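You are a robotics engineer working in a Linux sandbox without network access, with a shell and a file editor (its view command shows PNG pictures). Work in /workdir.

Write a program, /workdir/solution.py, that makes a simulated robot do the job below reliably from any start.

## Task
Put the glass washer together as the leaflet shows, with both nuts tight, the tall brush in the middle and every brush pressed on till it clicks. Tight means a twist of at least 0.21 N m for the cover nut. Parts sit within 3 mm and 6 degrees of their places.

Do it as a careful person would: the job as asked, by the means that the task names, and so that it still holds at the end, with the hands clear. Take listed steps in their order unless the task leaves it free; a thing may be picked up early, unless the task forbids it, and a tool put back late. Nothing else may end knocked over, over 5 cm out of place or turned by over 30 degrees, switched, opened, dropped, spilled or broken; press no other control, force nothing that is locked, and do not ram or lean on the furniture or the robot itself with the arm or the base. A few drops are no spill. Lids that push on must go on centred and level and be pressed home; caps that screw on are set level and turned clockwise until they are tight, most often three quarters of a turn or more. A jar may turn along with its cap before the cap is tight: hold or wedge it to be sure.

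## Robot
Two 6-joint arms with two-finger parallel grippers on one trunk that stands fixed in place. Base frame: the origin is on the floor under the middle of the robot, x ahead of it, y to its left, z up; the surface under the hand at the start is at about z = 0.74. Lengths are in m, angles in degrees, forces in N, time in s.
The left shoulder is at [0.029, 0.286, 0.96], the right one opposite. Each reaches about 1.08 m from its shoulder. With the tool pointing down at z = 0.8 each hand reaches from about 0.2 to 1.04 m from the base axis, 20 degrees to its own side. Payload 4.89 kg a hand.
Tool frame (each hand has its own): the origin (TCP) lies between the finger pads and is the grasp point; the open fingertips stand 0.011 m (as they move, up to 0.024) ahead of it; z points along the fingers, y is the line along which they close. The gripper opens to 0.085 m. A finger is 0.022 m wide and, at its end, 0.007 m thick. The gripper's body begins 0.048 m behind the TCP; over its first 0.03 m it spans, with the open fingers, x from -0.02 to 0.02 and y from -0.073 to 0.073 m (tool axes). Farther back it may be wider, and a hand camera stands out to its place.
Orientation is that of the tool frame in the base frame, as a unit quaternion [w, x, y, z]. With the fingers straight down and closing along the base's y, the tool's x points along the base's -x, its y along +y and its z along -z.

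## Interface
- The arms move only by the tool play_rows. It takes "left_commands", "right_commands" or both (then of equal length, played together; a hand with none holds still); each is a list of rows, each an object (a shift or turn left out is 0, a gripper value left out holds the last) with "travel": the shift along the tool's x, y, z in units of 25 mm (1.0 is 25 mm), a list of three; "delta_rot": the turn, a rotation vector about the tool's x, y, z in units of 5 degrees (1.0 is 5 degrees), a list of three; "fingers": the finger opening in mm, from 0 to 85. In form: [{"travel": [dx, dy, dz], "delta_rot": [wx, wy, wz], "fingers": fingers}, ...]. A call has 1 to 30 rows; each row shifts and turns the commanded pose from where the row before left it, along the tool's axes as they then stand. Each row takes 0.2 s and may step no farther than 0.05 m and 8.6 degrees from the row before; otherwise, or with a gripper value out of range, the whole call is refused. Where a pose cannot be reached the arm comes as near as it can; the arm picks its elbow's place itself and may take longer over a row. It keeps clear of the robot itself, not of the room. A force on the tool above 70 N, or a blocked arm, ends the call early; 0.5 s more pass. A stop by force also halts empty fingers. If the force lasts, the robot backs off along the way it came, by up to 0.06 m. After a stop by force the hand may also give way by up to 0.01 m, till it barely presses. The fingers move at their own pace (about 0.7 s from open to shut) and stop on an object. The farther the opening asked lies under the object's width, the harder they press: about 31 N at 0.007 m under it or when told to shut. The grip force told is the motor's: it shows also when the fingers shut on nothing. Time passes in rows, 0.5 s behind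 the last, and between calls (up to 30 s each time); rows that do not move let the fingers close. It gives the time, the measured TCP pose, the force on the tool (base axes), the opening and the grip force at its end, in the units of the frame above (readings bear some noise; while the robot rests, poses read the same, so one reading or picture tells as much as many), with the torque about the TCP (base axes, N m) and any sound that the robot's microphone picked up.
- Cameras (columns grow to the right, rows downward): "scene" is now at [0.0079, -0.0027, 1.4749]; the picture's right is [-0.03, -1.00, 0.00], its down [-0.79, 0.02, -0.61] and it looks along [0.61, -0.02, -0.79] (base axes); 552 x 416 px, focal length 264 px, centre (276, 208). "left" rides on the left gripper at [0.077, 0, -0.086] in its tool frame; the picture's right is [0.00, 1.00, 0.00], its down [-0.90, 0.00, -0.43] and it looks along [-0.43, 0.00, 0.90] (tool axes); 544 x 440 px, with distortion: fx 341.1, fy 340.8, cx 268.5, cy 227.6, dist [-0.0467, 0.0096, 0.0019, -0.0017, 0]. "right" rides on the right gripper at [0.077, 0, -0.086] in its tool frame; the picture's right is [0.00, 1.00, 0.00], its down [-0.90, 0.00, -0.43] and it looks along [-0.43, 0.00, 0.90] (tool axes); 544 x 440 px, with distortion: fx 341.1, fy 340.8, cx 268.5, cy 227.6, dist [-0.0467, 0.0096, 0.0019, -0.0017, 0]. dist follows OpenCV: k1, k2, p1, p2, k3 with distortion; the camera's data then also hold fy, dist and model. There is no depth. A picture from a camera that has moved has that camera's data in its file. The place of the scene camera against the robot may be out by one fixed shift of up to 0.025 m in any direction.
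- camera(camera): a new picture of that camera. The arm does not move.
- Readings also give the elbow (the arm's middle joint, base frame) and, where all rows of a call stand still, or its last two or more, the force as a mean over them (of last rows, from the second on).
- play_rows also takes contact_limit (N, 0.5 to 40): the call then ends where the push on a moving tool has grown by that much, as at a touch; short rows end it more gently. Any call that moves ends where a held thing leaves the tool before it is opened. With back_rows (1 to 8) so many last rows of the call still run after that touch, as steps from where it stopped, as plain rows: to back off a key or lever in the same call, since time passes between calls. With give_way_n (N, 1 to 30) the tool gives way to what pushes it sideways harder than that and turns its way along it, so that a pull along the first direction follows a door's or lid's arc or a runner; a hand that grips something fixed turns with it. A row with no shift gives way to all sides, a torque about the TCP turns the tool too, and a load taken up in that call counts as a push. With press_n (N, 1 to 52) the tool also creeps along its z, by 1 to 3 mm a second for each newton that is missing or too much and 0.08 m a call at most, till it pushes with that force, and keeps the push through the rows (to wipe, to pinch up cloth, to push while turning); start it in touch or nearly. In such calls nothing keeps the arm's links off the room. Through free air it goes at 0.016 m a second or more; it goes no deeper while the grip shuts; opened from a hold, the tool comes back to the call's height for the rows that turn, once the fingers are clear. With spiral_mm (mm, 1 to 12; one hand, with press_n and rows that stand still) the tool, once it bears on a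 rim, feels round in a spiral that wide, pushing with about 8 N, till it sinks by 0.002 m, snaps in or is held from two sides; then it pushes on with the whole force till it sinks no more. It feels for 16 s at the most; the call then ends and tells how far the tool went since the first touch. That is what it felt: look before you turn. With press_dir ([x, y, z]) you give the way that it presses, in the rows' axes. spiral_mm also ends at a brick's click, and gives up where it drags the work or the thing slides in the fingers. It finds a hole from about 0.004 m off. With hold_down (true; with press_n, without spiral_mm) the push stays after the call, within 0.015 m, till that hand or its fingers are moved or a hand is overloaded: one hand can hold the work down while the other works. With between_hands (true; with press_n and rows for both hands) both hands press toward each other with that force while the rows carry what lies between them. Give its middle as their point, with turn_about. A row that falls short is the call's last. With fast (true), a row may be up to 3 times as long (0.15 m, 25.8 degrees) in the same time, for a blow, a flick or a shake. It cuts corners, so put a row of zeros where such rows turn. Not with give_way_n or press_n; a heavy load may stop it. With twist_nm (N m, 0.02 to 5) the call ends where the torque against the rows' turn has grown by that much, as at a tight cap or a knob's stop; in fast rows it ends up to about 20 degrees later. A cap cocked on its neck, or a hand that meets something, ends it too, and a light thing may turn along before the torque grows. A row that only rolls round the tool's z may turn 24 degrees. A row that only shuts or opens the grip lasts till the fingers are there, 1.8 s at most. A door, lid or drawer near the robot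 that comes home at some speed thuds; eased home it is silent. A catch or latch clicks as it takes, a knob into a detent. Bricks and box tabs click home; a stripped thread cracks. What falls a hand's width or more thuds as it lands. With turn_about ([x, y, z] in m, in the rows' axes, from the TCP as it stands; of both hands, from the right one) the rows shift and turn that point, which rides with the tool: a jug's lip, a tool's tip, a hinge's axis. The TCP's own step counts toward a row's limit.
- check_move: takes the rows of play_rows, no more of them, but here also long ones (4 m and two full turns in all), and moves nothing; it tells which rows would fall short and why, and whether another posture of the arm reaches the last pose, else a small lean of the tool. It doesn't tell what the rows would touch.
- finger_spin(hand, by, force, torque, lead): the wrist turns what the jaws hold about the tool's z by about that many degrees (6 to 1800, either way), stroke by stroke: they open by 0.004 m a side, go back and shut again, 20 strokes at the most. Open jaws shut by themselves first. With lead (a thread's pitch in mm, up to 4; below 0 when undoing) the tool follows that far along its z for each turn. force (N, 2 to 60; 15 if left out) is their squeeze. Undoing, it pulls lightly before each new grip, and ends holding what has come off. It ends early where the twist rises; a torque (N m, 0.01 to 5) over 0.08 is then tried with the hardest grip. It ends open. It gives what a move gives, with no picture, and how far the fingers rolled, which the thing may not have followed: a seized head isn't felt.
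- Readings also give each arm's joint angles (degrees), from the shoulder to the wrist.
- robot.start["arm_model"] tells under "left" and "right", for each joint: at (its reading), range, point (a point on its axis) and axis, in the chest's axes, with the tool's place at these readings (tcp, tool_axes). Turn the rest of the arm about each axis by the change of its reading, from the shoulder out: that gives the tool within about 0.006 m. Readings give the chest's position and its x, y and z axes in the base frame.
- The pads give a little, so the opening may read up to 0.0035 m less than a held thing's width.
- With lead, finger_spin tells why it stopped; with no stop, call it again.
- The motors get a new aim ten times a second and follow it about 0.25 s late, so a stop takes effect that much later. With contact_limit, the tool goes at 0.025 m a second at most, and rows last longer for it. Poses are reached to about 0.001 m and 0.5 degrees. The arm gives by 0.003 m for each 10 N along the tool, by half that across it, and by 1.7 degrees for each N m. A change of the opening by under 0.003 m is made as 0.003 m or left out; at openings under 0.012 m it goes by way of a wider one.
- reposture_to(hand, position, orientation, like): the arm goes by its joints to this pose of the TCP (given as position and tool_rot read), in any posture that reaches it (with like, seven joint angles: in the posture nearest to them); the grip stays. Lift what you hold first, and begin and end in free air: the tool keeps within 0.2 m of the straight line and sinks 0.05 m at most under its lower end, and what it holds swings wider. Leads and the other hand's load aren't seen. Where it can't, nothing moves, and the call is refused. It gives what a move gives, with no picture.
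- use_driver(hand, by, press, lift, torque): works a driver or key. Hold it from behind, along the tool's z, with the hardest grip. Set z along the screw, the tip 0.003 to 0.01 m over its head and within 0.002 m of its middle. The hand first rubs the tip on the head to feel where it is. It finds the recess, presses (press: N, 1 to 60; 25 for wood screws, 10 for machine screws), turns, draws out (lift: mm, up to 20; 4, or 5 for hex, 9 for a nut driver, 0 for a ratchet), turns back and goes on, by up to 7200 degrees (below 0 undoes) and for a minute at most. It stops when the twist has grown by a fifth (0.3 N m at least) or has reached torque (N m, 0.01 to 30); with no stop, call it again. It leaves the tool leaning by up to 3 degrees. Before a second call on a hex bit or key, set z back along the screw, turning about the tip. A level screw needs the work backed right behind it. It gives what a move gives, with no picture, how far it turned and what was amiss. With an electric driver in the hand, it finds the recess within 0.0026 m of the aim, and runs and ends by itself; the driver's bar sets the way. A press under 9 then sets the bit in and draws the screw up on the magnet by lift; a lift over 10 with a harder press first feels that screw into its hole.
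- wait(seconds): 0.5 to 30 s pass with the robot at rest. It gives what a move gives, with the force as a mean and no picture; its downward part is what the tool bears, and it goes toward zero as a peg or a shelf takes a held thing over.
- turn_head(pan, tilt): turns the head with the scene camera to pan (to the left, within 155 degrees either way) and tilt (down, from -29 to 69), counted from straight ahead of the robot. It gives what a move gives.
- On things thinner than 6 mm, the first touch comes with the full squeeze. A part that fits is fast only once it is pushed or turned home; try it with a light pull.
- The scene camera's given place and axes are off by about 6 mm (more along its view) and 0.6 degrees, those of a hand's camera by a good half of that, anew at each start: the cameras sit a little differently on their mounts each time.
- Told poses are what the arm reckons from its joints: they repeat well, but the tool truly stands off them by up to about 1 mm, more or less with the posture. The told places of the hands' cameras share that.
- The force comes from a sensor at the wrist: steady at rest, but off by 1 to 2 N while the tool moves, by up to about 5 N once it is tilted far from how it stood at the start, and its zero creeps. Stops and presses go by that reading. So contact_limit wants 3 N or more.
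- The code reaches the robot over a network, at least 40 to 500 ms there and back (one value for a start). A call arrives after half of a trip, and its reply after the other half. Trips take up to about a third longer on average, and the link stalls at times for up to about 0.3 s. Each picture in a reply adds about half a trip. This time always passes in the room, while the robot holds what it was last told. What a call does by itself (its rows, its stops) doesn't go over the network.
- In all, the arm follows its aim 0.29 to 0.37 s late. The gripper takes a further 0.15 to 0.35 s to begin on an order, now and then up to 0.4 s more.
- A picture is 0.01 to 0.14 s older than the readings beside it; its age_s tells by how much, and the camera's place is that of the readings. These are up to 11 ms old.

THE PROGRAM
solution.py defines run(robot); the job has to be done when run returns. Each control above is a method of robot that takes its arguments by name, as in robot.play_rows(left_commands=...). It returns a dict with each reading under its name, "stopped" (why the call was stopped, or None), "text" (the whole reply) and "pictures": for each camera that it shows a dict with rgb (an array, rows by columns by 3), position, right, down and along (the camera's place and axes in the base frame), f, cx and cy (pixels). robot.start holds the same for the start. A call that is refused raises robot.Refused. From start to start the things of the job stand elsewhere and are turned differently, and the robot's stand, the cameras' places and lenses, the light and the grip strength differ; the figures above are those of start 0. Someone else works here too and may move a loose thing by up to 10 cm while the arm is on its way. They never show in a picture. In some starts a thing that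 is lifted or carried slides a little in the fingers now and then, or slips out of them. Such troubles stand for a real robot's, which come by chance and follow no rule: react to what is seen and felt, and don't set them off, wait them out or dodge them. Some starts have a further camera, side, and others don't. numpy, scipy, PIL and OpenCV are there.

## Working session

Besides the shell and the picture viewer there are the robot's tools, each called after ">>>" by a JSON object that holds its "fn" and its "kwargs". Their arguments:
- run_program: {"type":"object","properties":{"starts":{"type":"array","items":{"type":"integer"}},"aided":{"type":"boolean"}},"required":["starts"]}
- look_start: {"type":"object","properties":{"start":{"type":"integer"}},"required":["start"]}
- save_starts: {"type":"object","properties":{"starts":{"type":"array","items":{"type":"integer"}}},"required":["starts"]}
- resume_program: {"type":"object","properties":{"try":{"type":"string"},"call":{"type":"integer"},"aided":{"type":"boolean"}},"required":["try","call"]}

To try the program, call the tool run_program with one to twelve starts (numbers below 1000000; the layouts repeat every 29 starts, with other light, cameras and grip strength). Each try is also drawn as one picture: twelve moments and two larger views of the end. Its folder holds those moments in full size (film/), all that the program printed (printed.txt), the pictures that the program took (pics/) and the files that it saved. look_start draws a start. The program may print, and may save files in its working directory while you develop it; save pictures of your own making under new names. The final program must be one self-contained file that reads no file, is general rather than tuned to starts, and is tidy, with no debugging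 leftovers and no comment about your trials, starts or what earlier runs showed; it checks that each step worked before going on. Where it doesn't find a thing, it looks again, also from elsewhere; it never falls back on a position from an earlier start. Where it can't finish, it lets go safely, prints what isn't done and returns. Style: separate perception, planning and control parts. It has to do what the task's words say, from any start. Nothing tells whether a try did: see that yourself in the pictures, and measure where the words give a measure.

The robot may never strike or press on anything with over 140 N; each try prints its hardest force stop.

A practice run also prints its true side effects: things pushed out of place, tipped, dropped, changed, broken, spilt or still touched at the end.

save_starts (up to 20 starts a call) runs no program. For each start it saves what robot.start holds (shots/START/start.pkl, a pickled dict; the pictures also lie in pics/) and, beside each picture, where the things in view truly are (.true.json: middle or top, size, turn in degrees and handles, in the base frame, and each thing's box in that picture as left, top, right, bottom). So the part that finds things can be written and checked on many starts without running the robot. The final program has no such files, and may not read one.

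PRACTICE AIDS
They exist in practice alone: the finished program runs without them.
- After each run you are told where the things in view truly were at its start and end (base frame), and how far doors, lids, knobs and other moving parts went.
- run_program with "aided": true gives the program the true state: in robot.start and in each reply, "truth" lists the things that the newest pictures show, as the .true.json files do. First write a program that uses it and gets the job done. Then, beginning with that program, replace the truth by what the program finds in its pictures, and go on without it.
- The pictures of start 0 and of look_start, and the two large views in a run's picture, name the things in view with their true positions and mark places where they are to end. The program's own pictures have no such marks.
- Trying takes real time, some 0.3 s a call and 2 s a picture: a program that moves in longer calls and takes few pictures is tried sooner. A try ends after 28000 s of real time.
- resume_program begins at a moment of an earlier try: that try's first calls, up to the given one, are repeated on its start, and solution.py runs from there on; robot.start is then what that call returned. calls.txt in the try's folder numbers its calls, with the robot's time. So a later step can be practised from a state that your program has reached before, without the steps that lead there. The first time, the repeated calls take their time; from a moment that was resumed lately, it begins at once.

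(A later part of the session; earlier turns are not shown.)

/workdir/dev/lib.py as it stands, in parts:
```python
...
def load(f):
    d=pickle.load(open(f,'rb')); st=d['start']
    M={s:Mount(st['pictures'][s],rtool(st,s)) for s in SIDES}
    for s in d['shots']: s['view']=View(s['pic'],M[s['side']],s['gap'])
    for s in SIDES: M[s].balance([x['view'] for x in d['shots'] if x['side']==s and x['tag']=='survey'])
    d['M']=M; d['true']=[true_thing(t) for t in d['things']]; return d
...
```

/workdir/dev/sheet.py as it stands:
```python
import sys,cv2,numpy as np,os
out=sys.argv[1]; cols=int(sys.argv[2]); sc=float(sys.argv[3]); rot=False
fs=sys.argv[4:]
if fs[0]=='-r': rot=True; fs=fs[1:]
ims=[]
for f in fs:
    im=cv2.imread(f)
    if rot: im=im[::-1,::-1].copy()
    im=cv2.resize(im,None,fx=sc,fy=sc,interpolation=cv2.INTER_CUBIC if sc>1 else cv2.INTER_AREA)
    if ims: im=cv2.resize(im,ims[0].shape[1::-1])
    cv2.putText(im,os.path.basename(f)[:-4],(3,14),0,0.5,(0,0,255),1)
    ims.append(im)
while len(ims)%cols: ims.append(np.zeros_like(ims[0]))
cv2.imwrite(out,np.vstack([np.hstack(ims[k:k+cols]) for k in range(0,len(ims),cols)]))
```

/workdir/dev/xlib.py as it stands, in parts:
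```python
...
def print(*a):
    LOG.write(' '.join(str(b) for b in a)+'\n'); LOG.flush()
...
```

View /tmp/s.png

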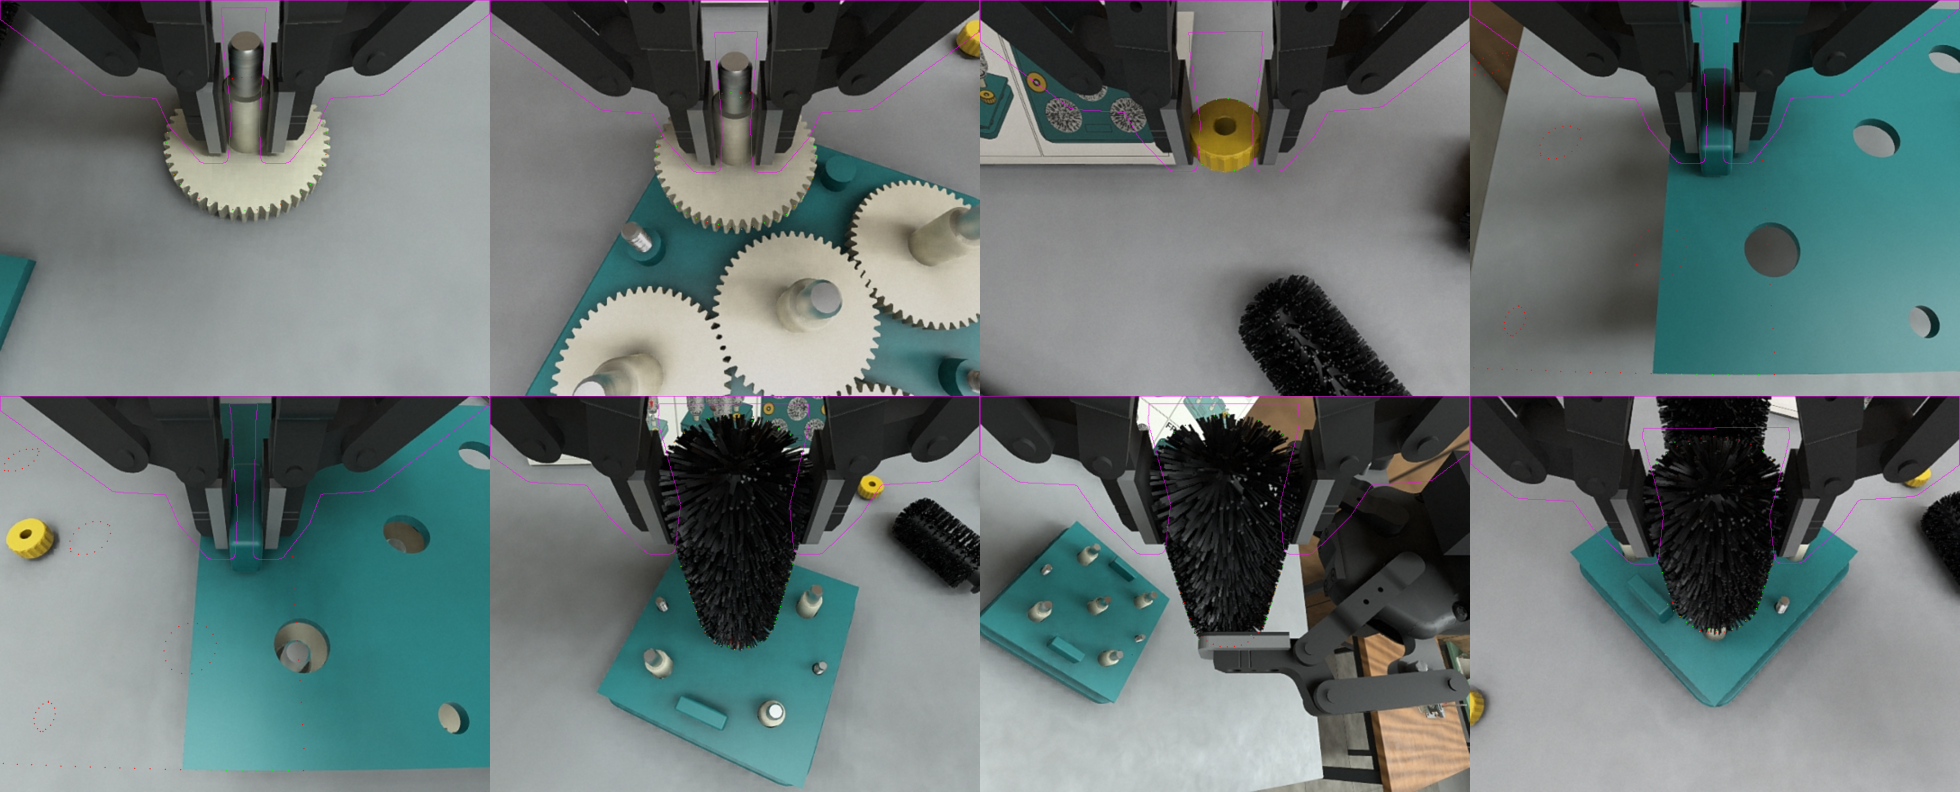

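```bash
cd /workdir && python - <<'E'
import pickle
st=pickle.load(open('shots/0/start.pkl','rb'))
print([k for k in st]); m=st['arm_model']; print(m.keys()); print(m['left']); print(st['left_joint angles'], st['chest position'], st['chest axes'])
for i in range(1,12):
    st=pickle.load(open(f'shots/{i}/start.pkl','rb')); print(st['left_position'],st['right_position'],st['chest position'],st['left_tool_rot'],st['left_finger_gap'])
E
cat dev/xlib.py | sed -n 1,80p; grep -h "" runs/011_start0/calls.txt | tail -22 | cut -c1-220
```

```text
['stopped', 'text', 'clock', 'left_position', 'left_tool_rot', 'left_force', 'left_wrist_torque', 'left_finger_gap', 'left_grasp_force', 'left_joint angles', 'left_elbow', 'right_position', 'right_tool_rot', 'right_force', 'right_wrist_torque', 'right_finger_gap', 'right_grasp_force', 'right_joint angles', 'right_elbow', 'chest position', 'chest axes', 'head pan, tilt', 'pictures', 'arm_model']
dict_keys(['left', 'right'])
{'at': [12.98, 20.16, 0.0, 88.74, 108.91, 89.99, 13.0], 'range': [[-170.0, 170.0], [-95.0, 112.0], [0.0, 0.0], [2.0, 164.0], [-66.0, 273.0], [-170.0, 170.0], [-175.0, 175.0]], 'point': [[0.06, 0.42, 0.0], [0.029, 0.2855, 0.0], [0.029, 0.2855, 0.0], [0.2012, 0.3803, 0.399], [0.5626, 0.297, 0.272], [0.534, 0.1733, 0.272], [0.6315, 0.1508, 0.172]], 'axis': [[0.0, 0.0, -1.0], [0.2245, 0.9745, 0.0], [0.0, 0.0, 0.0], [0.2245, 0.9745, 0.0], [-0.2245, -0.9745, 0.0], [0.9745, -0.2245, 0.0002], [-0.0002, 0.0003, 1.0]], 'slides': [False, False, False, False, False, False, False], 'tcp': [0.6315, 0.1507, 0.03], 'tool_axes': [[-1.0, -0.0004, -0.0002], [-0.0004, 1.0, -0.0003], [0.0002, -0.0003, -1.0]]}
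[13.0, 20.2, 0.0, 88.7, 108.9, 90.0, 13.0] [0.0001, 0.0001, 0.96] [[1.0, 0.0, 0.0], [0.0, 1.0, 0.0], [0.0, 0.0, 1.0]]
[0.5535, 0.0886, 1.0657] [0.6244, -0.4463, 1.0715] [-0.0, 0.0, 0.96] [0.0, -0.001, 1.0, 0.0] 0.0851
[0.6819, 0.2753, 0.9914] [0.5653, -0.2615, 1.0185] [-0.0001, 0.0, 0.96] [0.0, 0.0, 1.0, 0.0] 0.0853
[0.6634, 0.3251, 1.0715] [0.5194, -0.2098, 1.0608] [0.0001, -0.0, 0.9601] [0.0, 0.0, 1.0, 0.0] 0.0853
[0.558, 0.0558, 1.0212] [0.5914, -0.4284, 1.0652] [-0.0, -0.0, 0.9601] [0.0, 0.0, 1.0, 0.0] 0.0851
[0.6763, 0.201, 1.0064] [0.6408, -0.4907, 1.0717] [0.0002, 0.0001, 0.9601] [0.0, 0.0, 1.0, 0.0] 0.0851
[0.579, 0.26, 1.0475] [0.6278, -0.3349, 1.0388] [0.0001, 0.0, 0.9598] [0.0, -0.001, 1.0, 0.0] 0.0853
[0.5261, 0.1937, 1.0515] [0.5963, -0.2999, 1.0711] [0.0, -0.0001, 0.96] [0.0, 0.0, 1.0, 0.0] 0.0853
[0.5404, 0.1497, 1.0685] [0.6216, -0.3653, 1.0312] [-0.0002, -0.0001, 0.96] [0.001, 0.0, 1.0, 0.0] 0.0851
[0.5717, 0.2256, 1.0587] [0.6915, -0.3083, 1.0009] [-0.0, -0.0002, 0.96] [0.0, -0.001, 1.0, 0.0] 0.0853
[0.5464, 0.1257, 1.0159] [0.6804, -0.3825, 1.0262] [0.0, -0.0002, 0.9602] [0.0, 0.0, 1.0, 0.0] 0.0853
[0.5521, 0.1027, 1.0681] [0.5842, -0.3545, 1.0546] [-0.0001, 0.0001, 0.9601] [0.001, -0.001, 1.0, 0.0] 0.0852
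import numpy as np, cv2, pickle, time
from scipy.spatial.transform import Rotation as Rot
np.set_printoptions(suppress=True, precision=4, linewidth=160)
def q2R(q): return Rot.from_quat([q[1],q[2],q[3],q[0]]).as_matrix()
def R2q(R):
    x,y,z,w=Rot.from_matrix(R).as_quat(); return [float(w),float(x),float(y),float(z)]
def Rz(a): return Rot.from_euler('z',a,degrees=True).as_matrix()
def Ry(a): return Rot.from_euler('y',a,degrees=True).as_matrix()
def Rx(a): return Rot.from_euler('x',a,degrees=True).as_matrix()
DOWN=np.diag([-1.,1,-1])
CAM=np.array([0.077,0,-0.086])
LOG=open('log.txt','w')
def print(*a):
    LOG.write(' '.join(str(b) for b in a)+'\n'); LOG.flush()
def extra(r):
    return {k:v for k,v in r.items() if v is not None and not k.startswith(('left_','right_','chest','head','pictures','truth','text','left joints','right joints','stopped in','clock'))}
BL=np.array([0.5714,-0.0462,0.74]); YL=-112.47
BR=np.array([0.5712,-0.0451,0.74]); YR=-112.82
def onbase(h,u,v,z): return (BL if h=='left' else BR)+Rz(YL if h=='left' else YR)@np.array([u,v,z])
def TR(yaw,pitch=0): return Rz(yaw)@Ry(-pitch)@DOWN
class X:
    def __init__(s,robot):
        s.r=robot; s.last=robot.start; s.cmd={h:s.pose(h) for h in('left','right')}
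    def pose(s,h): return np.array(s.last[h+'_position']),q2R(s.last[h+'_tool_rot'])
    def rep(s,h,tag=''):
        r=s.last; print(tag,np.array(r[h+'_position']),'F',r[h+'_force'],'T',r[h+'_wrist_torque'],'gap',r[h+'_finger_gap'],r[h+'_grasp_force'],'t',r['clock'],extra(r) or '')
    def truth(s,name):
        print([(t['centre'],t['yaw'],t['tilt'],t['foot_top_z']) for t in s.last['truth'] if name in t['name']])
    def rows(s,p0,R0,p1,R1,step=0.045,rstep=8):
        rv=Rot.from_matrix(R0.T@R1).as_rotvec()
        n=int(max(1,np.ceil(np.linalg.norm(p1-p0)/step),np.ceil(np.degrees(np.linalg.norm(rv))/rstep)))
        out=[];R=R0
        for i in range(n):
            out.append({'travel':(R.T@(p1-p0)/n/0.025).tolist(),'delta_rot':(np.degrees(rv)/n/5).tolist()})
            R=R@Rot.from_rotvec(rv/n).as_matrix()
        return out
    def play(s,h,rows,**k):
        for i in range(0,len(rows),30):
            s.last=s.r.play_rows(**{h+'_commands':rows[i:i+30]},**k)
            if s.last['stopped']: break
        if 'press_n' in k: s.cmd[h]=s.pose(h)
        return s.last
    def move(s,h,p,R=None,fingers=None,step=0.045,rstep=8,**k):
        p0,R0=s.cmd[h]; p=np.array(p,float)
        if R is None: R=R0
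        rows=s.rows(p0,R0,p,R,step,rstep)
        if fingers is not None: rows[0]['fingers']=fingers
        s.play(h,rows,**k)
        p1,R1=s.pose(h)
        if 'press_n' in k: return
        if s.last['stopped']:
            if "row's line" in s.last['stopped']:
                d=(p-p0)/np.linalg.norm(p-p0); s.cmd[h]=(p0+d*((p1-p0)@d),R)
            else: s.cmd[h]=(p1,R1); s.rep(h,'STOP')
        else:
            s.cmd[h]=(p,R)
            if np.linalg.norm(p1-p)>0.0015: print('move err',h,p,(p1-p)*1000,np.degrees(Rot.from_matrix(R1@R.T).as_rotvec()),s.last[h+'_joint angles'],extra(s.last))
        return s.last
    def grip(s,h,mm,n=1):
        s.play(h,[{'fingers':mm}]*n)
    def shot(s,h,name):
        r=s.r.camera(camera=h); pic=r['pictures'][h]; s.last={**s.last,'truth':r.get('truth')}; r={**s.last,**r}
        pickle.dump({k:v for k,v in r.items()},open(name+'.pkl','wb'))
        cv2.imwrite(name+'.png',pic['rgb'][:,:,::-1]); return pic
    def look(s,h,target,dist,yaw,pitch,name=None):
        R=TR(yaw,pitch)
        al=R@np.array([-0.43,0,0.903])
        s.move(h,np.array(target)-al*dist-R@CAM,R)
        if name: return s.shot(h,name)
    def wait(s,t=1): s.last=s.r.wait(seconds=t)
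131 193.2 s play_rows
132 194.7 s play_rows
133 194.8 s camera
134 194.9 s camera
135 196.1 s play_rows
136 196.1 s camera
137 199.5 s play_rows
138 201.7 s play_rows
139 203.0 s play_rows
140 203.0 s camera
141 204.1 s play_rows
142 211.4 s play_rows
143 211.4 s camera
144 213.8 s play_rows
145 216.2 s play_rows
146 218.5 s play_rows
147 220.8 s play_rows
148 220.9 s camera
149 222.2 s play_rows
150 223.5 s play_rows
151 225.0 s play_rows
152 225.1 s camera
```

```bash
cd /workdir && ls runs/012_start26 runs/012_start26/film | head -40; python dev/sheet.py /tmp/s.png 3 1 $(ls runs/012_start26/film/* | sed -n '2p;5p') $(ls runs/012_start12/film/* | sed -n '2p') shots/0/pics/*scene.png shots/4/pics/*scene.png shots/9/pics/*scene.png
```

```text
runs/012_start26:
calls.txt
data.pkl
film
film.png
pics
printed.txt
solution.py

runs/012_start26/film:
00_0s.png
01_11s.png
02_22s.png
03_27s.png
04_40s.png
05_56s.png
06_69s.png
07_83s.png
08_94s.png
09_100s.png
10_112s.png
11_124s.png
```

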